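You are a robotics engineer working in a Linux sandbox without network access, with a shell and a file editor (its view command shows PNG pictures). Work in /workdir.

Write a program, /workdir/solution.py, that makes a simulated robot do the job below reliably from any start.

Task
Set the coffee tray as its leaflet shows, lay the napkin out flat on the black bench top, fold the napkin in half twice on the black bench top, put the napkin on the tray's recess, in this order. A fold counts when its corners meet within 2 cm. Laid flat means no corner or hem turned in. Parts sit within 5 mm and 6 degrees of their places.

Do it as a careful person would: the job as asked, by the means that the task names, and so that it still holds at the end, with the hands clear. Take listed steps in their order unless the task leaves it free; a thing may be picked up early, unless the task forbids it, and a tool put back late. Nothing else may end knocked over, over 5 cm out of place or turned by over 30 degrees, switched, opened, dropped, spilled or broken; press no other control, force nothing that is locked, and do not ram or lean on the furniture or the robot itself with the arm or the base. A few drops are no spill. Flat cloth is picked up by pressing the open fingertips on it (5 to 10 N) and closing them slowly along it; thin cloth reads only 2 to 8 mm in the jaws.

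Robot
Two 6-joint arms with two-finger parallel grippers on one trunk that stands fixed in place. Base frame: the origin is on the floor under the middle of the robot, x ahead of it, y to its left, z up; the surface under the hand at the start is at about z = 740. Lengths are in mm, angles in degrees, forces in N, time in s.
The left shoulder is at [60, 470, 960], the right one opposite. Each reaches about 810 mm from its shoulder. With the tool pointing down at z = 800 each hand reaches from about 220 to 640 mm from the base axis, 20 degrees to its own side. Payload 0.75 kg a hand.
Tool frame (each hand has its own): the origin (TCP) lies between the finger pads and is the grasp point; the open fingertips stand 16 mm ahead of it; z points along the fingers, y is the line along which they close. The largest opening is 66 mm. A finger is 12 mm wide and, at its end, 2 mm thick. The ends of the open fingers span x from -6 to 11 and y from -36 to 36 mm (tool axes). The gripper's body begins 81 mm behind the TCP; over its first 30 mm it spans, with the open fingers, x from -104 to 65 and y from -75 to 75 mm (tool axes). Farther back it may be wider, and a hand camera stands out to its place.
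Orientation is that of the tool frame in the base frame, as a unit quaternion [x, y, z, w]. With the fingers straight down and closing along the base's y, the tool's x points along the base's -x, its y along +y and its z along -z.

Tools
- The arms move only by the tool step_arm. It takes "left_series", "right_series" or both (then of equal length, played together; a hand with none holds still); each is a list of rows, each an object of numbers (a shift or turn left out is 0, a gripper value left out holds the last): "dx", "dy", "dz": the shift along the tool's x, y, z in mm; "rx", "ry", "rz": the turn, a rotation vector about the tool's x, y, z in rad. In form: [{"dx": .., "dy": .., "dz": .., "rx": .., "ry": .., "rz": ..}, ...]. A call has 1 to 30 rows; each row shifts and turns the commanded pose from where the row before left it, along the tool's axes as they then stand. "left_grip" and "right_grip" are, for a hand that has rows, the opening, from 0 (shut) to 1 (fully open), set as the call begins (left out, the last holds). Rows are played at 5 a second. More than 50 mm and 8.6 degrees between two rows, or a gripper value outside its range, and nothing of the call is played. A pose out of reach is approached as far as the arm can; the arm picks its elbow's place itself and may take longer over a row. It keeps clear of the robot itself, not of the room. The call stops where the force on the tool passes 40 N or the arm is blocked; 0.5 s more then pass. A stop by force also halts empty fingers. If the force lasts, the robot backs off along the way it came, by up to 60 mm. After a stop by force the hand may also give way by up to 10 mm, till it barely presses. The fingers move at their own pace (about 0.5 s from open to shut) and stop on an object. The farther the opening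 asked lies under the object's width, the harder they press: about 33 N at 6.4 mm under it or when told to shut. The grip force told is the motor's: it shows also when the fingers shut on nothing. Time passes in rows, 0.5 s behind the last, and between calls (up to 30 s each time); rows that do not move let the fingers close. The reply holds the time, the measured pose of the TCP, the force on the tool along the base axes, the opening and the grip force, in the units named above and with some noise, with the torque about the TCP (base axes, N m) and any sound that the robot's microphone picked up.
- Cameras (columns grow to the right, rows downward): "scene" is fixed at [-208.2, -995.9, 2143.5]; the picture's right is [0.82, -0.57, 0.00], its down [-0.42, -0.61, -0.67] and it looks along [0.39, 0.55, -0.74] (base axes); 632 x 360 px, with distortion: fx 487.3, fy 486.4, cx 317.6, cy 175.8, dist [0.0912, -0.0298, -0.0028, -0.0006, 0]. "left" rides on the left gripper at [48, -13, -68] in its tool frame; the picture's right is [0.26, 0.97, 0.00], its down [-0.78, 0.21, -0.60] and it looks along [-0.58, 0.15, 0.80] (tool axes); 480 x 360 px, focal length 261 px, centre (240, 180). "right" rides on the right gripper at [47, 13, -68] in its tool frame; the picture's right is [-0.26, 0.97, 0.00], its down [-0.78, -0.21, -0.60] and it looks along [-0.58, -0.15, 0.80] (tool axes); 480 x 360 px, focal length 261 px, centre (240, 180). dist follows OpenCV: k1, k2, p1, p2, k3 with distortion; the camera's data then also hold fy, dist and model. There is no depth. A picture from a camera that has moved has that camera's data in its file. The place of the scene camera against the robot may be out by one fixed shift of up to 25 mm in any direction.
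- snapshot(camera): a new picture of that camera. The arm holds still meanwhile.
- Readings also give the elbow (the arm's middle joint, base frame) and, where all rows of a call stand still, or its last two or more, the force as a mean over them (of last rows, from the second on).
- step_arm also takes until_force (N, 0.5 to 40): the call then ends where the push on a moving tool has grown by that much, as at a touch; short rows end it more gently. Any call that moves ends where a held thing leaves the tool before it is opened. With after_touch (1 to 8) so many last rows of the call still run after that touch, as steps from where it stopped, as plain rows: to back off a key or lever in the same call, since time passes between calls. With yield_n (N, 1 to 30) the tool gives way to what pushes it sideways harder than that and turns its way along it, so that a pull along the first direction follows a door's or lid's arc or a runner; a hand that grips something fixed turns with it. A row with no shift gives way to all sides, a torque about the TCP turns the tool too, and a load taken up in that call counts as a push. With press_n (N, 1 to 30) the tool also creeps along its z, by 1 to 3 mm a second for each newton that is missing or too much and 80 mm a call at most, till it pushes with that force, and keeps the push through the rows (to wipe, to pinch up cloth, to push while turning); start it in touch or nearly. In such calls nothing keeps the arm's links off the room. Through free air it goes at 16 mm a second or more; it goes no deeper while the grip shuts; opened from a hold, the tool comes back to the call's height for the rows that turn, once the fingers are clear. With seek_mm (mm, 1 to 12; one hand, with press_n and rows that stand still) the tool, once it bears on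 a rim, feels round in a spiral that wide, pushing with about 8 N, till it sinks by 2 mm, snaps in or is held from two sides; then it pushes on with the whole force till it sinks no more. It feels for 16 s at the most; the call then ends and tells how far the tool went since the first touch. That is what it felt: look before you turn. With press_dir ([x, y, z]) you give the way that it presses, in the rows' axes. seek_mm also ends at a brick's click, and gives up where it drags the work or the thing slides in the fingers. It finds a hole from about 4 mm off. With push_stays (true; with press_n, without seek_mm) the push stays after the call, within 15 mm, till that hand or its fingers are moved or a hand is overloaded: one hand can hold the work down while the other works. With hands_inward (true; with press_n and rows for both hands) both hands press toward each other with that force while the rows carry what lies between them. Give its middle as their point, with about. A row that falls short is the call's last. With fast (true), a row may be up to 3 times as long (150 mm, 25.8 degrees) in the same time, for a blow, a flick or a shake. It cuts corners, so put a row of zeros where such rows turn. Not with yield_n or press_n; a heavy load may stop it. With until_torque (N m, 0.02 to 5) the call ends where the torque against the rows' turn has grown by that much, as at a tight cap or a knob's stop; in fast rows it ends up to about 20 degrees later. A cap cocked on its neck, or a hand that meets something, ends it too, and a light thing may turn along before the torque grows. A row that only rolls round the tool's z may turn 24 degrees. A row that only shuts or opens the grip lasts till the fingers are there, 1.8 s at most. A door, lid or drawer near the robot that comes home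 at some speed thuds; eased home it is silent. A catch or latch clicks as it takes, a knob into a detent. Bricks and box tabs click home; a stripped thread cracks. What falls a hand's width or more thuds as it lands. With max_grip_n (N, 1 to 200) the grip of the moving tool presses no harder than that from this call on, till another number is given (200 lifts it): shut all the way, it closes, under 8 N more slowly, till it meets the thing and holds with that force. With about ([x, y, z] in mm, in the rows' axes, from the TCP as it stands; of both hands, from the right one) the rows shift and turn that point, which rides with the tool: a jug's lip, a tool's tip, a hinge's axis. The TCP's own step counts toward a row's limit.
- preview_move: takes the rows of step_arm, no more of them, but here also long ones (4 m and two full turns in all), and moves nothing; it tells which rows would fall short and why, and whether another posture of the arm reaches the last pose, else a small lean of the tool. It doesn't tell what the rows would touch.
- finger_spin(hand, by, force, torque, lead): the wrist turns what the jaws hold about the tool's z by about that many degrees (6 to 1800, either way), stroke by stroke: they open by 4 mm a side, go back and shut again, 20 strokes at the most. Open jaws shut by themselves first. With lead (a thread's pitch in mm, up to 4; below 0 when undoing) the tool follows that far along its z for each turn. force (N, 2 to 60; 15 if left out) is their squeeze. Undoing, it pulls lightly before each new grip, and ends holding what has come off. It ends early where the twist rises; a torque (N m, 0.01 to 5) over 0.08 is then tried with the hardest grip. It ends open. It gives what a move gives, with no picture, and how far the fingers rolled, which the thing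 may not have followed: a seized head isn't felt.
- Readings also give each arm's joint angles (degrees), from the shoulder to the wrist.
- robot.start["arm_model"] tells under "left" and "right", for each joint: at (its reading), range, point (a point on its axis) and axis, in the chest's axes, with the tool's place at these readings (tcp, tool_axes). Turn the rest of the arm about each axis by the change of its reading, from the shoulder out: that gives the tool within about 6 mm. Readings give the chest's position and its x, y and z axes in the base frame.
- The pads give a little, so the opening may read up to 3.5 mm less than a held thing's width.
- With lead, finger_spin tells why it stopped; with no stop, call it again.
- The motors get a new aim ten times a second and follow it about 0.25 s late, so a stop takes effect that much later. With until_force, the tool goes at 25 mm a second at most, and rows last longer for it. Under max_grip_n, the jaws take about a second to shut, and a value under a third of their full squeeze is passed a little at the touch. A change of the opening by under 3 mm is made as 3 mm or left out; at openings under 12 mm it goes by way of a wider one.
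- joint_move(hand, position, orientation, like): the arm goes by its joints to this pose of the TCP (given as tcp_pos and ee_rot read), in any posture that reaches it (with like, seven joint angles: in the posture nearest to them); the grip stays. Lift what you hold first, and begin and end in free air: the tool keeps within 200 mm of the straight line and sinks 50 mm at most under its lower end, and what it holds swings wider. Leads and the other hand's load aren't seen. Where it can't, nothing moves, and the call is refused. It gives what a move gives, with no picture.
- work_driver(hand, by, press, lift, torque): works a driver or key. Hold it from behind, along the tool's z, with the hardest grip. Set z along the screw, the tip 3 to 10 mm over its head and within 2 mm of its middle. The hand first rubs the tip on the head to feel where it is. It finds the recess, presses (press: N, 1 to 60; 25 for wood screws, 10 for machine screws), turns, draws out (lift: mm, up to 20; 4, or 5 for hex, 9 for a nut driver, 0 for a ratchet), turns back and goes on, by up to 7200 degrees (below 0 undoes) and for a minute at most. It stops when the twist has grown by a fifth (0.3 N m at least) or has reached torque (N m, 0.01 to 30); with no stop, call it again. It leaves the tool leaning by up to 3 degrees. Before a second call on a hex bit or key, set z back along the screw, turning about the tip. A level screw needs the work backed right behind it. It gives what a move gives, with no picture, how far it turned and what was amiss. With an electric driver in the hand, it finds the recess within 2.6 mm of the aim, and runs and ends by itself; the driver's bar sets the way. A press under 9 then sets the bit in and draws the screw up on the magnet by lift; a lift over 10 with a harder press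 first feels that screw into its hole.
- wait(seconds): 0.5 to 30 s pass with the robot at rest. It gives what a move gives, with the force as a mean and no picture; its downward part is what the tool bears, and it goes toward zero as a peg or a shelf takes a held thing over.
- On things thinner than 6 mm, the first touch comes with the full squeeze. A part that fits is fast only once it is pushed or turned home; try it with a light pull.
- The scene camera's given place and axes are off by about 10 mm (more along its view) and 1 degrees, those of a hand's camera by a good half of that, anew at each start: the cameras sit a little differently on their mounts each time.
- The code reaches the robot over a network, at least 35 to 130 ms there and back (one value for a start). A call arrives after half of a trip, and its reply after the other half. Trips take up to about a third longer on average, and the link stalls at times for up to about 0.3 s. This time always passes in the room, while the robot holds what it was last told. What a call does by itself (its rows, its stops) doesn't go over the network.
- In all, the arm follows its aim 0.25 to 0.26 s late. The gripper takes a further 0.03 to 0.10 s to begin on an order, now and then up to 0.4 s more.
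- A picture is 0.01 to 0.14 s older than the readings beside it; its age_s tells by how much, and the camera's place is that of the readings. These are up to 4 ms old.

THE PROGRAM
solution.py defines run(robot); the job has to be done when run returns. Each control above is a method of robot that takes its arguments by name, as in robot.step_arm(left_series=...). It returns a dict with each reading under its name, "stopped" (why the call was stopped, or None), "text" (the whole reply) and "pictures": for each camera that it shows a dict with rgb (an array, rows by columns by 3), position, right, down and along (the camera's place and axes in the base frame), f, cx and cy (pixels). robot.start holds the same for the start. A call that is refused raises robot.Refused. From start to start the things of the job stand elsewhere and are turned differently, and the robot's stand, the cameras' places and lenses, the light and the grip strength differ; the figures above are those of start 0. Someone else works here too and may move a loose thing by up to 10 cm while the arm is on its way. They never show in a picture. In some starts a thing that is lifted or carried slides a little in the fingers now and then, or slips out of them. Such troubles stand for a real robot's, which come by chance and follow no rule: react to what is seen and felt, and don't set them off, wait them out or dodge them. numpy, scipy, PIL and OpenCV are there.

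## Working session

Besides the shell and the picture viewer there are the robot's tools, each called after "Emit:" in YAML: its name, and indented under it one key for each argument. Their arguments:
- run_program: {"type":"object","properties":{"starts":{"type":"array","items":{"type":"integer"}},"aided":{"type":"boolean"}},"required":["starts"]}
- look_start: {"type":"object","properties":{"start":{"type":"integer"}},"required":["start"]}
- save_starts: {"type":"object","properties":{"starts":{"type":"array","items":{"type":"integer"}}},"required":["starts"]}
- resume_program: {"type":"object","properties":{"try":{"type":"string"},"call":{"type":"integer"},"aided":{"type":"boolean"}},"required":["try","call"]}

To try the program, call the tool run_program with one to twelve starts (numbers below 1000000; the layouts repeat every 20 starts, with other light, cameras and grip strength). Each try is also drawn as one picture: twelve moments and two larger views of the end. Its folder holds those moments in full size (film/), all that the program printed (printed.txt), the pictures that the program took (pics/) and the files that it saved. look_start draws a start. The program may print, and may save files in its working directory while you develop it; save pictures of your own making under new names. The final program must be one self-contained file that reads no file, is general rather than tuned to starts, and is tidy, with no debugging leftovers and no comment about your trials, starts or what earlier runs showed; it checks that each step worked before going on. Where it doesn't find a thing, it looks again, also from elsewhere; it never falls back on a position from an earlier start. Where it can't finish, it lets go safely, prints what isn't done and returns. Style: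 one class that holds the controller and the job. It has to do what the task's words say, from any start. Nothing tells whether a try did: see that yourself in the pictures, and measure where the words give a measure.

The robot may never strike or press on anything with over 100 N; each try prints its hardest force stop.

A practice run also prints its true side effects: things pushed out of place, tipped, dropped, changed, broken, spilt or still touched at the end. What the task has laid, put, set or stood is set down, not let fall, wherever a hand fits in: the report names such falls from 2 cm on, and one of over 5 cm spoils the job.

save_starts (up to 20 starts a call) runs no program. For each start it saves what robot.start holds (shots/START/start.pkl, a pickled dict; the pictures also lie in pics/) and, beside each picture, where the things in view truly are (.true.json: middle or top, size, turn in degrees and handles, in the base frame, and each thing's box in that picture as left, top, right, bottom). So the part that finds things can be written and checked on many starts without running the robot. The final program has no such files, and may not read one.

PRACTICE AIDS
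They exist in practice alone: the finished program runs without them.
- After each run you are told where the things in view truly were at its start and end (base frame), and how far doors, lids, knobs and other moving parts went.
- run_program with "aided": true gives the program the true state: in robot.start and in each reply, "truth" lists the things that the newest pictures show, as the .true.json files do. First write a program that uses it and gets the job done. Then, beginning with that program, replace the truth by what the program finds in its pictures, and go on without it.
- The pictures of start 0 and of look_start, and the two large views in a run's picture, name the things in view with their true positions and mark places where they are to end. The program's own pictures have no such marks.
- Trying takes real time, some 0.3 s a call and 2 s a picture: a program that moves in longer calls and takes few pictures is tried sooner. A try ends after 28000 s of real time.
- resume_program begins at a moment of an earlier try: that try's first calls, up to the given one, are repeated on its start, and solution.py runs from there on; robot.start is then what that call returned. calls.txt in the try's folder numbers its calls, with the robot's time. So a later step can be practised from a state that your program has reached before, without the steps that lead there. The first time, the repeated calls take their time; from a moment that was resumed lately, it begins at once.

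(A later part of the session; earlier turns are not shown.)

```bash
cd /workdir; cat src/50_napkin.py src/60_cloth.py
```

```text
    # ---------------------------------------------------------------- seeing the napkin

    def on_bench(self, u, v, height=0.0):
        """A point over the bench, counted from the near right corner of its free part."""
        return self.on_tray([BENCH_FREE[0, 0] + u, BENCH_FREE[0, 1] + v, BENCH_Z + height], self.bench)

    def napkin_view(self, view):
        """Takes the other hand and all that stands on the tray out of a picture's mask."""
        view.free = self.tray_free(view)
        other = OTHER[view.camera]
        position, axes = self.pose(other)
        for piece in self.finger_pieces(self.gap[other]) + [box_corners(*box) for box in BODY_BOXES]:
            self.blank(view, view.free, position + piece @ axes.T)
        return view

    def orange(self, view):
        """How much more orange than the bench each pixel of a picture is; against the tray's oak it takes more."""
        red, green, blue = np.moveaxis(view.rgb + 8, -1, 0)
        beside = view.free.copy()
        self.blank(view, beside, self.on_tray(box_corners([*-TRAY_HALF, BENCH_Z], [*TRAY_HALF, RIM_Z])))
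        tint = np.log(red / blue)
        grey = np.clip(np.percentile(np.append(tint[beside > 0], 0.0), 15) + 0.05, -0.2, 0.15)
        return np.where(beside > 0, 0.55 * (tint - grey), np.log(red / green) - 0.4 * grey - 0.3).astype(np.float32)

    def napkin_outline(self, views, reach_over=90.0, floor=BENCH_Z):
        """The napkin's outline, running anticlockwise; which of it is in sight; its middle; the share of it that shows."""
        grid = self.on_tray(self.level_grid(BENCH_FREE[0] - [40, reach_over], BENCH_FREE[1] + [0, 40], floor + 2, 1.0), self.bench)
        orange = np.full(grid.shape[:2], np.inf)
        self.mosaic = np.zeros(grid.shape) #DEV
        for view in views:
            seen, tint = self.from_above(view, view.free, grid) > 0.99, self.from_above(view, self.orange(view), grid)
            self.mosaic = np.where((seen & (tint < orange + 0.1))[..., None], self.from_above(view, view.rgb, grid), self.mosaic) #DEV
            orange = np.where(seen, np.minimum(orange, tint), orange)
        seen = np.isfinite(orange)
        cloth = ndimage.binary_opening(seen & (orange > 0.22), iterations=1)
        contours = cv2.findContours(cloth.astype(np.uint8), cv2.RETR_EXTERNAL, cv2.CHAIN_APPROX_NONE)[0]
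        contour = max(contours, key=cv2.contourArea, default=None)
        self.picture = np.dstack([cloth, seen, np.clip(np.where(seen, orange, 0), 0, 1)]) * 255.0, grid #DEV
        if contour is None or cv2.contourArea(contour) < 300:
            return None
        columns, rows = contour[:, 0].T
        points = ndimage.gaussian_filter1d(grid[rows, columns], 1.5, axis=0, mode="wrap")
        sighted = ndimage.binary_erosion(seen, iterations=3)[rows, columns]
        run = np.r_[0.0, np.cumsum(length(np.roll(points, -1, 0) - points))]
        even = np.arange(0, run[-1], 1.0)
        points = np.stack([np.interp(even, run[:-1], column) for column in points.T], 1)
        sighted = np.interp(even, run[:-1], sighted) > 0.99
        slices = np.cross(points, np.roll(points, -1, 0))[:, 2] / 2
        middle = at_height(slices @ (points + np.roll(points, -1, 0)) / (3 * slices.sum()), floor)
        order = slice(None, None, 1 if slices.sum() > 0 else -1)
        return Record(points=at_height_all(points[order], floor), sighted=sighted[order], middle=middle,
                      share=abs(slices.sum()) / NAPKIN ** 2)

    @staticmethod
    def napkin_corners(outline, reach=45):
        """The outline's corners, each with its tip, angle, inward direction and the straight runs beside it."""
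        points, count = outline.points, len(outline.points)
        before, after = (unit(np.roll(points, k, 0) - points) for k in (20, -20))
        bend = np.degrees(np.arctan2(np.cross(after, before)[:, 2], np.sum(before * after, 1))) % 360
        corners = []
        for index in np.flatnonzero((bend == ndimage.minimum_filter1d(bend, 31, mode="wrap")) & (bend < 140)):
            if not outline.sighted[(index + np.arange(-25, 26)) % count].all():
                continue
            sides, runs = [], []
            for way in (1, -1):
                side = points[(index + way * np.arange(5, min(300, count // 2))) % count]
                near = side[:reach - 5]
                along = np.linalg.svd(near - near.mean(0), full_matrices=False)[2][0]
                along *= np.sign(along @ (near[-1] - near[0]))
                astray = length(np.cross(side - near.mean(0), along)) > 4.0 + 0.07 * np.arange(len(side))
                sides.append((near.mean(0), along))
                runs.append(5 + int(astray.argmax() if astray.any() else len(side)))
            (a, along_a), (b, along_b) = sides
            angle = np.degrees(np.arccos(np.clip(along_a @ along_b, -1, 1)))
            meet = a + along_a * np.cross(b - a, along_b)[2] / max(np.cross(along_a, along_b)[2], 0.1)
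            tip = meet if length(meet - points[index]) < 6 else points[index]
            corners.append(Record(tip=at_height(tip, BENCH_Z), angle=angle, inward=unit(along_a + along_b), runs=runs,
                                  sides=(along_a, along_b), blunt=length(meet - points[index]), index=index))
        return corners

    @staticmethod
    def frame_of(outline):
        """The least rectangle around an outline.

        It has a middle, axes (away from the robot, and to the left), sizes along these, and corners from the near right
        one anticlockwise; `tips` are the outline's outermost points toward those corners.
        """
        axes = direction(wrap(cv2.minAreaRect(outline.points[:, :2].astype(np.float32))[2], 90) + np.array([0.0, 90.0]))
        local, signs = (outline.points - outline.middle) @ axes.T, np.array([[-1, -1], [1, -1], [1, 1], [-1, 1]])
        middle, size = outline.middle + 0.5 * (local.min(0) + local.max(0)) @ axes, np.ptp(local, axis=0)
        return Record(middle=middle, axes=axes, size=size, corners=middle + 0.5 * signs * size @ axes,
                      tips=outline.points[(local @ signs.T).argmax(0)], outward=unit(signs @ axes))

    def survey_napkin(self):
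        """The napkin's outline, seen from high above by the left hand."""
        middle, ways = (self.on_bench(215, 190), (-50, 25)) if self.gap["right"] > 20 else (self.on_bench(270, 240), (-20, 40))
        ways = sorted(ways, key=lambda way: abs(wrap(way - self.heading.get("left", 0))))
        for shift, reach_over in (([0, 0, 0], 90.0), ([-60, -90, 0], 240.0), ([30, 90, 0], 240.0)):
            views = [self.napkin_view(self.look_down("left", middle + shift, 470, way)) for way in ways]
            outline = self.napkin_outline(views, reach_over)
            self.draw("survey", outline, self.napkin_corners(outline) if outline else []); self.tell("survey %.2f" % (outline.share if outline else 0), self.on_bench(0, 0)) #DEV
            if outline and outline.share > 0.06:
                return outline
        raise self.Trouble("the napkin is not to be seen")

    def outline_near(self, hand, place, distance=270.0):
        """The part of the napkin's outline that a hand sees from near a place."""
        target = place - 20 * unit(at_height(place - self.shoulder(hand), 0))
        outline = self.napkin_outline([self.napkin_view(self.look_down(hand, target, distance))])
        self.draw("near" + hand[0], outline, self.napkin_corners(outline) if outline else [], [place]); self.tell("near", self.on_bench(0, 0)) #DEV
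        return outline

    def folded_outline(self, hand, place, distance):
        """The whole outline of the folded napkin, from two close pictures or, if it lies elsewhere, from more."""
        self.use(hand)
        for _ in range(3):
            outward = bearing(place - self.shoulder(hand))
            views = [self.napkin_view(self.look_down(hand, place, distance, outward + aside)) for aside in (-35, 35)]
            outline = self.napkin_outline(views, 240.0, place[2])
            self.draw("folded", outline); self.tell("folded", self.on_bench(0, 0)) #DEV
            if outline and outline.sighted.mean() > 0.93 and length(outline.middle - place) < 70:
                return outline
            place, distance = (outline.middle if outline else place), distance + 50
        self.use("left")
        return self.survey_napkin()

    # ---------------------------------------------------------------- handling cloth

    def tip(self, hand):
        position, axes = self.pose(hand)
        return position + axes @ TIP

    def leaning(self, hand, tip, heading):
        """Tool pose with the fingertips at or near `tip`, leaning no more than the reach and the hold ask for."""
        outward, slant = bearing(tip - self.shoulder(hand)), 28 * (hand == "right" and self.caught)
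        roll = np.clip(outward - heading, -162, 162)
        leans = sorted(np.arange(-40.0, 95.0), key=lambda lean: abs(lean - slant))
        for short in np.arange(0.0, 300.0, 5.0):
            near = tip - short * direction(outward)
            for lean in leans if short == 0 else np.arange(20.0, 95.0, 3.0):
                axes = tool_axes(outward, lean) @ turn("z", roll)
                q = self.joints_for(hand, near - axes @ TIP, axes)
                if q[1] < JOINT_HIGH[1] - 3 and 32 < q[2] < 150 and abs(q[3]) < 90 and 16 < q[4] < 112:
                    if lean < 20 or self.clearance(near - axes @ TIP, axes, 0) > 4:
                        return near - axes @ TIP, axes
                    if lean > slant:
                        break
        return tip - axes @ TIP, axes

    def steady(self, paths):
        """Smooths joint paths over a hanging cloth's period, so that they do not set it swinging."""
        weights = np.convolve(np.full(5, 0.2), np.full(4, 0.25))
        padded = {hand: np.array([self.joints(hand)] * 7 + path + path[-1:] * 7) for hand, path in paths.items()}
        return {hand: list(np.stack([np.convolve(q, weights, "valid") for q in path.T], 1)) for hand, path in padded.items()}

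    def carry(self, ways, step=26.0, **options):
        """Leads one hand or both along waypoints, each a point and the bearing in which the held cloth leaves it."""
        marks = {}
        for hand, way in ways.items():
            rows = [np.r_[self.tip(hand), self.heading[hand]]]
            for point, inward in way:
                heading = rows[-1][3] + wrap(inward + self.twist[hand] - rows[-1][3])
                roll = heading - bearing(point - self.shoulder(hand))
                rows.append(np.r_[point, heading - 360 * np.sign(roll) * (abs(roll) > 205)])
            marks[hand] = np.array(rows)
        moves = np.array([np.diff(m, axis=0) for m in marks.values()])
        counts = np.maximum(length(moves[..., :3]) / step, np.abs(moves[..., 3]) / 7.0).max(0)
        times = np.concatenate([k + np.arange(1, n + 1) / n for k, n in enumerate(np.ceil(counts + 1e-6))])
        paths = {}
        for hand, m in marks.items():
            samples = np.stack([np.interp(times, np.arange(len(m)), column) for column in m.T], 1)
            first = self.pose(hand)[1]
            rest = spin_vector(self.leaning(hand, m[0, :3], m[0, 3])[1].T @ first)
            paths[hand] = []
            for t, row in zip(times, samples):
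                position, axes = self.leaning(hand, row[:3], row[3])
                tip, axes = position + axes @ TIP, axes @ spin(rest * max(0.0, 1 - t))
                paths[hand].append(self.joints_for(hand, tip - axes @ TIP, axes))
            self.heading[hand] = m[-1, 3]
        return self.follow(self.steady(paths), **options)

    def pivot(self, hand, axes):
        """Turns the tool about its fingertips."""
        tip, start = self.tip(hand), self.pose(hand)[1]
        rotation = spin_vector(axes @ start.T)
        turns = [spin(k * rotation) @ start for k in np.linspace(0, 1, int(length(rotation) / 7) + 2)[1:]]
        return self.follow({hand: [self.joints_for(hand, tip - now @ TIP, now) for now in turns]}, rest=3)

    def pinch_pose(self, hand, point, line):
        """Heading and tool orientation, with level jaws, that reach a point on the bench; nearly along `line`."""
        outward = bearing(point - self.shoulder(hand))
        best = None
        for change, reverse in itertools.product(sorted(range(-90, 91, 6), key=abs), (0, 180)):
            way = outward + wrap(wrap(line + change - outward, 180) + reverse)
            for tilt in sorted(range(-45, 52, 3), key=abs) if abs(way - outward) < 145 else ():
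                axes, cost = tool_axes(way, tilt), abs(tilt) + 0.5 * abs(change) + reverse / 9
                if best is not None and cost >= best[0]:
                    break
                at = point - axes @ TIP
                if (all(self.reaches(hand, at + z * UP, axes, 3) for z in (0, 30)) and self.room_beside(hand, at, axes) > 12
                        and self.clearance(at, axes, 46, (), point[2] > BENCH_Z + 3) > 5):
                    best = cost, way, axes
        return best and best[1:]

    def hover(self, hand, point, axes, gap, height=12.0):
        """Brings the fingertips down to just over a point on the bench."""
        at = point - axes @ TIP
        if length((self.tip(hand) - point)[:2]) > 60 or length(spin_vector(self.pose(hand)[1].T @ axes)) > 25:
            self.swing_to(hand, at + 50 * UP - 30 * axes[:, 2], axes, gap=gap)
        self.line_to(hand, at + (height + 14) * UP, axes, gap=gap)
        self.line_to(hand, at + (height + 1) * UP, axes, step=8, rest=2)
        self.settle(hand, at + height * UP, axes, TIP, within=(2.0, max(1.0, height / 3), 1.0), tries=4)

    def touch_down(self, hand, point, axes, gap, force):
        """Presses the fingertips on a point of the cloth."""
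        self.hover(hand, point, axes, gap)
        self.line_to(hand, point + 3 * UP - axes @ TIP, axes, step=5)
        return self.bear_down(hand, force, point[2] + 2)

    def slide(self, hand, shift, force=0.0, step=10.0, **options):
        """Moves the fingertips level by `shift`, bearing down with the given force."""
        start = self.pose(hand)
        path = self.straight(hand, start, (start[0] + shift, start[1]), step)
        return self.follow({hand: [q + self.give(hand, q, -force * UP) for q in path]}, **options)

    def pinch(self, hand, point, inward, gap=36.0, press=6.0):
        """Presses the open fingertips on the cloth and closes them slowly; tells whether they hold it.

        The pleat that they raise runs along the bearing `inward`.
        """
        pose = self.pinch_pose(hand, point, inward)
        if pose is None:
            return False
        self.heading[hand], axes = pose
        self.twist[hand] = wrap(pose[0] - inward)
        self.touch_down(hand, point, axes, gap, press)
        say = lambda tag: self.log(tag, hand, self.gap[hand], self.tip(hand) - point, self.reply[hand + "_ft_force"], round(inward), round(self.heading[hand]), round(np.degrees(np.arccos(-axes[2, 2])))) #DEV
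        say("press") #DEV
        self.set_gap(hand, 0, max_grip_n=7)
        self.set_gap(hand, 0, max_grip_n=200)
        say("firm") #DEV
        return 0.9 < self.gap[hand] < 15

    def holds_cloth(self, hand):
        """Whether the jaws read a pleat; a corner that was caught flat in the air is too thin to read."""
        return self.gap[hand] < 15 and (self.gap[hand] > 0.15 or hand == "right" and self.caught)

    def let_go(self, hand, gap=36.0):
        """Opens the fingers and draws them off the cloth."""
        self.set_gap(hand, gap)
        position, axes = self.pose(hand)
        self.line_to(hand, position + [0, 0, 50] - 30 * axes[:, 2])

    def ease_off(self, hands, gap=36.0):
        """Lets go on the bench: the fingertips press as they open, which spreads their pleat again."""
        for hand in hands:
            self.bear_down(hand, 3.0, BENCH_Z + 4)
            self.set_gap(hand, gap)
        for hand in hands:
            position, axes = self.pose(hand)
            self.line_to(hand, position + 20 * UP - 5 * axes[:, 2], step=8)
            self.line_to(hand, position + 35 * UP - 60 * axes[:, 2])

    def trail(self, hand):
        """Lays the napkin, which hangs from one hand, down along the free bench."""
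        self.set_gap(OTHER[hand], OPENING)
        self.use(hand)
        if hand == "left":
            way = [(self.on_bench(130, 140, 380), -135.0), (self.on_bench(290, 310, 8), -135.0)]
        else:
            way = [(self.on_bench(*self.home(), z) + run * direction(30), 30.0) for run, z in ((self.farthest(30), 330), (0, 8))]
        self.carry({hand: way}, rest=1)

    def put_down(self, hands=("left", "right")):
        """Sets down what these hands still hold of the napkin; the right hand then goes out of the way."""
        for _ in range(2):
            holding = [hand for hand in SIDE if self.holds_cloth(hand)]
            if any(self.tip(hand)[2] > BENCH_Z + 45 for hand in holding if hand in hands):
                self.log("ALOFT", holding) #DEV
                if len(holding) == 2:
                    self.lay_down(1, length(self.tip("left") - self.tip("right")) - 5)
                else:
                    self.trail(holding[0])
        for hand in hands:
            if self.gap[hand] < 20:
                if self.holds_cloth(hand) and self.tip(hand)[2] < BENCH_Z + 20:
                    self.ease_off([hand])
                else:
                    self.let_go(hand)
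        if "right" in hands:
            self.caught = False
            self.park("right")

    def drag(self, point, shift, skim=0.0, hand="left"):
        """Draws the napkin along by the shut fingertips, which first skim up to `point` over it."""
        way = unit(shift)
        poses = [self.pinch_pose(hand, place, bearing(way)) for place in (point - skim * way, point + shift)]
        if None in poses:
            return False
        self.heading[hand], axes = max(poses, key=lambda pose: pose[1][2, 2])
        self.hover(hand, point - skim * way, axes, 0, 4.0 if skim else 12.0)
        self.line_to(hand, point + 3 * UP - axes @ TIP, axes, step=10, rest=1)
        self.bear_down(hand, 4.0, point[2] + 2)
        self.slide(hand, shift, 4.0, rest=1)
        self.line_to(hand, self.pose(hand)[0] + 45 * UP)
        return True

    def shift_napkin(self, outline, shift, hand="left", floor=BENCH_Z):
        """Draws the napkin along by the edge that leads, in line with its middle so that it does not turn."""
        offsets = outline.points - outline.middle
        edge = outline.points[np.argmax(unit(offsets) @ unit(shift))]
        return self.drag(at_height(edge, floor) - 22 * unit(shift), shift, hand=hand)
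```

```bash
cd /workdir; cat src/65_spread.py
```

```text
    # ---------------------------------------------------------------- taking hold of the napkin

    @staticmethod
    def corner_flaw(corner):
        """How unlike a true, flat corner of the napkin a corner of its outline is."""
        return min(abs(corner.angle - 89) + 3 * corner.blunt + 0.4 * max(0, 90 - min(corner.runs)), 70)

    @staticmethod
    def hold_point(corner, deeper=0.0):
        """Where both fingers land on the cloth at a corner."""
        return corner.tip + (np.clip(28 / np.tan(np.radians(corner.angle / 2)), 28, 36) + deeper) * corner.inward

    def within_reach(self, hand, corner, askew=90.0):
        pose = self.pinch_pose(hand, self.hold_point(corner), bearing(corner.inward))
        return pose is not None and abs(wrap(pose[0] - bearing(corner.inward), 180)) <= askew

    def corner_near(self, outline, spot):
        return min(self.napkin_corners(outline), key=lambda c: length(c.tip - spot) + self.corner_flaw(c), default=None)

    def take_corner(self, hand, place, wider=0):
        """Looks at a place from near by, and pinches the napkin at the corner that lies there."""
        for attempt in range(3):
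            outline = self.outline_near(hand, place, 270 + 30 * attempt)
            corners = [c for c in self.napkin_corners(outline) if length(c.tip - place) < 45] if outline else []
            corners = [c for c in corners if self.within_reach(hand, c)]
            if corners:
                corner = min(corners, key=lambda c: length(c.tip - place) + 0.3 * self.corner_flaw(c))
                place = corner.tip
                self.log("corner", hand, (corner.tip - self.on_bench(0, 0))[:2].round(), round(corner.angle), corner.runs, round(self.corner_flaw(corner))) #DEV
                if self.pinch(hand, self.hold_point(corner, wider), bearing(corner.inward), 36 + wider, 8 + attempt):
                    return True
                self.let_go(hand)
                wider += 4
        return False

    def present(self, outline):
        """Shifts the napkin until the right hand can pinch its near right corner; gives the outline then, or None."""
        for _ in range(4):
            corner = self.corner_near(outline, self.on_bench(0, 20))
            if corner is None:
                return None
            nearest = self.to_tray(outline.points, self.bench)[:, 0].min() - BENCH_FREE[0, 0]
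            if nearest > -8 and self.within_reach("right", corner, 40):
                return outline
            shift = self.on_bench(15, 25) - corner.tip
            shift[0] = max(shift[0], 5 - nearest)
            self.log("present", shift.round()) #DEV
            if not self.shift_napkin(outline, shift):
                return None
            outline = self.survey_napkin()
        return None

    def take_two_corners(self, outline, toward):
        """Pinches the near right corner with the right hand, and with the left the corner that lies that way from it."""
        first = self.corner_near(outline, self.on_bench(0, 20))
        second = self.corner_near(outline, first.tip + NAPKIN * direction(toward))
        if not 150 < length(second.tip - first.tip) < NAPKIN + 25:
            return False
        self.use("right")
        return self.take_corner("right", first.tip) and self.take_corner("left", second.tip)

    def home(self):
        """The place on the bench (u, v) where the right hand best holds the napkin's near right corner."""
        v = np.clip(95 - self.on_bench(0, 0)[1], 30, 85)
        return min(45, v - 4), v

    def hem_hold(self, outline, corner):
        """A place on the longer hem of a corner, and the bearing into the cloth there.

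        Hung between it and the opposite corner, the napkin's other two corners come to lie apart.
        """
        k = int(np.argmax(corner.runs))
        inward = np.cross(UP, corner.sides[k]) * (1 - 2 * k)
        point = corner.tip + np.clip(corner.runs[k] - 20, 30, 80) * corner.sides[k] + 24 * inward
        if cv2.pointPolygonTest(outline.points[:, :2].astype(np.float32), tuple(point[:2]), True) < 18:
            return self.hold_point(corner), bearing(corner.inward)
        return point, bearing(inward)

    def lift_napkin(self, outline):
        """Hangs the napkin up high from the left hand: by a hem near a clean corner, or else by its middle."""
        holds = [self.hem_hold(outline, corner) for corner in sorted(self.napkin_corners(outline), key=self.corner_flaw)]
        holds = [hold for hold in holds if self.pinch_pose("left", *hold)][:2] + [(outline.middle, -45.0)]
        top = self.on_bench(100, np.clip(155 - self.on_bench(0, 0)[1], 45, 150), 680)
        for point, inward in holds:
            self.log("kite", (point - self.on_bench(0, 0))[:2].round()); self.tell("from", point) #DEV
            if self.pinch("left", point, inward, 38, 8):
                self.carry({"left": [(point + 70 * UP, inward), (at_height(0.5 * (point + top), BENCH_Z + 400), inward),
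                                     (top, bearing(top - self.shoulder("left")))]}, step=32, rest=3)
                if self.holds_cloth("left"):
                    return True
            self.let_go("left")
        return False

    def lowest_corner(self):
        """Where the napkin's lowest corner hangs under the left hand, as the right hand sees it from two sides; or None."""
        top, slabs, offsets = self.tip("left"), [], []
        for aside in (22, -22):
            axes = tool_axes(bearing(top - self.shoulder("right")) + aside, 48)
            self.swing_to("right", self.aim("right", top - 330 * UP, 310, axes), axes, gap=OPENING, rest=3)
            view = self.snap("right")
            across = np.cross(UP, unit(at_height(top - view.eye, 0)))
            grid = top - np.arange(130.0, 460.0)[:, None, None] * UP + np.arange(-150.0, 150.0)[:, None] * across
            red, green, blue = np.moveaxis(self.from_above(view, view.rgb * view.free[..., None], grid) + 8, -1, 0)
            cloth = ndimage.binary_opening((np.log(red / green) > 0.2) & (np.log(red / blue) > 0.3), iterations=1)
            labels = ndimage.label(cloth)[0]
            sizes = np.bincount(labels[:60].ravel(), minlength=2)[1:]
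            rows, columns = np.nonzero(labels == 1 + sizes.argmax())
            self.draw_air(view, grid, rows, columns) #DEV
            if sizes.max() < 400:
                return None
            low = rows > rows.max() - 22
            ray = unit(grid[rows.max() - 16, int(columns[low].mean())] - view.eye)
            slabs.append(np.eye(3) - np.outer(ray, ray))
            offsets.append(slabs[-1] @ view.eye)
        point = np.linalg.solve(sum(slabs), sum(offsets))
        self.log("lowest", (point - top).round(), round(length(slabs[0] @ point - offsets[0]), 1)); self.tell("low", point) #DEV
        return point if length((point - top)[:2]) < 120 and length(slabs[0] @ point - offsets[0]) < 12 else None

    def level_hold(self, point):
        """A nearly level orientation in which the right hand reaches a point in the air, and its heading; or None."""
        outward = bearing(point - self.shoulder("right"))
        for tilt, aside in itertools.product((90, 82, 74), (32, 24, 16, 0)):
            axes = tool_axes(outward + aside, tilt)
            if all(self.reaches("right", point + off, axes, 4) for off in (0, -55 * UP, -55 * UP - 50 * axes[:, 2])):
                return axes, outward + aside
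        return None

    def catch_corner(self):
        """Takes the hanging napkin's lowest corner with the right hand, whose open jaws rise round it."""
        for _ in range(4):
            point, top = self.lowest_corner(), self.tip("left")
            inward = self.heading["left"] - self.twist["left"]
            hold = point is not None and self.level_hold(point)
            if hold:
                (axes, self.heading["right"]), self.twist["right"] = hold, 0.0
                at = point - 5 * axes[:, 2]
                self.swing_to("right", at - 55 * UP - 50 * axes[:, 2], axes)
                self.line_to("right", at - 45 * UP, axes)
                self.line_to("right", at, axes, step=14, rest=2)
                self.settle("right", at, axes, within=(4.0, 3.0, 5.0), tries=1)
                self.set_gap("right", 0)
                self.log("caught", self.gap["right"], (self.pose("right")[0] - at).round(1), round(length(self.tip("left") - at)), self.joints("right").round()); self.tell("caught", at) #DEV
                self.caught = True
                return True
            nearer = 30 * unit(at_height(self.shoulder("right") - top, 0)) * (point is not None and not hold)
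            self.carry({"left": [(top + nearer, inward + 45)]}, rest=3)
        return False

    def take_outermost(self, outline, way):
        """Pinches with the left hand the corner that stands out farthest along a bearing."""
        anchor = at_height(self.tip("right"), BENCH_Z)
        corners = [c for c in self.napkin_corners(outline) if length(c.tip - anchor) > 165 and self.within_reach("left", c)]
        corners.sort(key=lambda c: 0.7 * self.corner_flaw(c) - c.tip @ direction(way) + max(length(c.tip - anchor) - 295, 0))
        self.draw("holds", outline, corners, marks=[c.tip for c in corners[:1]]) #DEV
        return bool(corners) and self.take_corner("left", corners[0].tip, 3)

    # ---------------------------------------------------------------- laying the napkin flat

    def hoist(self, spacing, stroke, inward):
        """Lifts the napkin with both hands, and leads the right hand through a stroke with the left one beside it.

        A row of the stroke holds u, v, the height and the bearing of the left hand.  `inward` gives, for the right and
        the left hand, the angle from that bearing at which the cloth leaves it.
        """
        left, right = self.tip("left"), self.tip("right")
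        line = stroke[0][3] + wrap(bearing(left - right) - stroke[0][3]) * (length((left - right)[:2]) > 130)
        first = np.r_[(right - self.on_bench(0, 0))[:2], stroke[0][2], line]
        ways = {"right": [], "left": []}
        for u, v, z, line in [*np.linspace(first, stroke[0], 2 + int(abs(line - stroke[0][3]) / 25)), *stroke[1:]]:
            position, axes = self.leaning("right", self.on_bench(u, v, z), line + inward[0] + self.twist["right"])
            ways["right"].append((position + axes @ TIP, line + inward[0]))
            ways["left"].append((position + axes @ TIP + spacing * direction(line), line + inward[1]))
        self.carry(ways, rest=1)
        return all(map(self.holds_cloth, SIDE))

    def farthest(self, way):
        """How far from its home the right hand can carry the hanging napkin along a bearing."""
        for run in range(330, 0, -10):
            tip = self.on_bench(*self.home(), 300) + run * direction(way)
            if length(tip - self.shoulder("right")) < 792:
                return run

    def stretch(self, side):
        """Hangs the napkin between the hands and draws them apart until it is taut; gives their distance then, or None."""
        (u, v), line = self.home(), 64.0
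        spans, pulls = [length(self.tip("left") - self.tip("right")) - 22], []
        self.hoist(spans[0], [(u + 30, v + 10, 330, line)], (-30.0 * side, -150.0 * side))
        while all(map(self.holds_cloth, SIDE)):
            self.slide("left", 12 * direction(line), step=6, rest=1)
            pulls.append(-direction(line) @ self.reply["left_ft_force"])
            spans.append(length(self.tip("left") - self.tip("right")))
            self.log("pull", round(spans[-1]), round(pulls[-1], 1), round(direction(line) @ self.reply["right_ft_force"], 1), *self.gap.values()) #DEV
            if spans[-1] > 336 or len(pulls) > 1 and (spans[-1] - spans[-2] < 7 or pulls[-1] > np.median(pulls[:-1]) + 2):
                self.tell("taut", self.tip("right")) #DEV
                return spans[-1] - 4
        return None

    def lay_down(self, side, span):
        """Lays the napkin down toward the robot (side 1) or the tray (side -1); gives the bearing of the line between the hands.

        The right hand holds the near right corner, and the left one a place `span` from it.
        """
        (u, v), splay = self.home(), np.interp(span, (280, 350), (45.0, 17.0))
        drop = np.interp(span, (120, 256, 340), (350, 295, 230))
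        if side > 0:
            first, last = np.array([[u + min(self.farthest(0), drop + 15), v, 45 + splay], [u, v, 45 + splay]])
            low = max(drop - first[0] + u, 6.0)
            ending = [(0.1, 12), (0, 6)] if low < 40 else [(0, low), (0, 25)]
        else:
            far = min(v + self.farthest(90), 290)
            near = np.clip(far - drop - 15, -50, v)
            line = max(np.interp(span, (310, 350), (25.0, 35.0)), np.degrees(np.arcsin(np.clip((80 - near) / span, 0, 1))))
            first, last = np.array([[u - 10, far, line + np.clip(0.3 * (drop + 15 - far + near), 0, 25)], [60, near, line]])
            ending = [(0.12, 55), (0, 50)]
        self.log("LAY", "toward" if side > 0 else "sideways", round(span), *self.gap.values()) #DEV
        stroke = [(0.8, drop + 30), (1, drop + 8), (1, drop), (1, drop - 5), (0.83, drop - 55), *ending]
        self.hoist(span, [np.insert(last + share * (first - last), 2, z) for share, z in stroke], (-side * splay, side * (splay - 180)))
        if ending[-1][1] > 15:
            onward = 20 * direction(last[2] + 90 * side)
            self.carry({"left": [(at_height(self.tip("left"), BENCH_Z + 8) + onward, self.heading["left"] - self.twist["left"])]})
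        self.tell("laid", self.on_bench(0, 0)) #DEV
        return last[2]

    def open_out(self):
        """From the hold on one corner, lays the napkin down folded across, takes a neighbouring corner and lays it out."""
        span = self.stretch(-1)
        if span:
            line = self.lay_down(-1, span)
            self.put_down(["left"])
            span = self.take_outermost(self.survey_napkin(), line + np.interp(span, (280, 350), (125, 90))) and self.stretch(1)
        if span:
            self.lay_down(1, span)

    def faults(self, outline):
        """For each corner from the near right one anticlockwise, and the hem after it: above 1 where it is not flat."""
        tips, corners = self.frame_of(outline).tips, []
        hems = length(np.roll(tips, -1, 0) - tips)
        local = outline.points[:, None] - tips
        along = unit(np.roll(tips, -1, 0) - tips)
        inside, share = np.cross(along, local)[..., 2], np.sum(along * local, -1) / hems
        sags = np.where((inside < 70) & (share > 0.25) & (share < 0.75), inside, 0).max(0)
        for tip in tips:
            corner = self.corner_near(outline, tip)
            corners.append(max(abs(corner.angle - 89) / 14, corner.blunt / 6) if corner and length(corner.tip - tip) < 15 else 3.0)
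        self.log("faults %.2f" % outline.share, np.round(corners, 1), hems.round(), sags.round(), length(tips[:2] - tips[2:]).round()) #DEV
        return np.array(corners), np.maximum((NAPKIN - hems) / 16, sags / 9)

    def smooth_out(self, outline):
        """Draws the napkin's corners outward one by one; gives its outline, and whether it lies flat."""
        drawn, best, idle = np.zeros(4), 0.0, 0
        while True:
            corners, hems = self.faults(outline)
            edges = self.to_tray(outline.points, self.bench)[:, :2].min(0) - BENCH_FREE[0]
            if max(*corners, *hems) < 1 and outline.share > 0.94 and edges.min() > -3:
                return outline, True
            best, idle = (outline.share, 0) if outline.share > best + 0.01 else (best, idle + 1)
            if idle > (3 if best > 0.92 else 1):
                return outline, False
            frame = self.frame_of(outline)
            ends = self.to_tray(frame.tips + 20 * frame.outward, self.bench)[:, :2] - BENCH_FREE[0]
            cramped = (ends.min(1) < 2) | (ends[:, 1] > 375)
            short = (np.sqrt(2) * NAPKIN - length(frame.tips - np.roll(frame.tips, 2, 0))) / 15
            need = np.minimum(corners, 3) + 0.5 * (hems + np.roll(hems, 1)) + short
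            k = int(np.argmax(need - 1.5 * drawn))
            k = next((j % 4 for j in (k, k + 2, k + 1, k + 3) if not cramped[j % 4]), k)
            drawn[k] += 1
            self.log("DRAG", k, need.round(1), cramped * 1) #DEV
            self.drag(frame.tips[k] - 18 * frame.outward[k], 26 * frame.outward[k], 30.0)
            outline = self.survey_napkin()

    def lay_flat(self):
        """Works the napkin until it lies flat, and gives its outline."""
        for _ in range(12):
            self.put_down()
            outline = self.survey_napkin()
            self.mark("c%d" % self.robot.n) #DEV
            if outline.share > 0.72:
                outline, flat = self.smooth_out(outline)
                if flat:
                    return outline
            if self.lift_napkin(outline) and self.catch_corner():
                self.open_out()
        raise self.Trouble("the napkin could not be laid flat")
```

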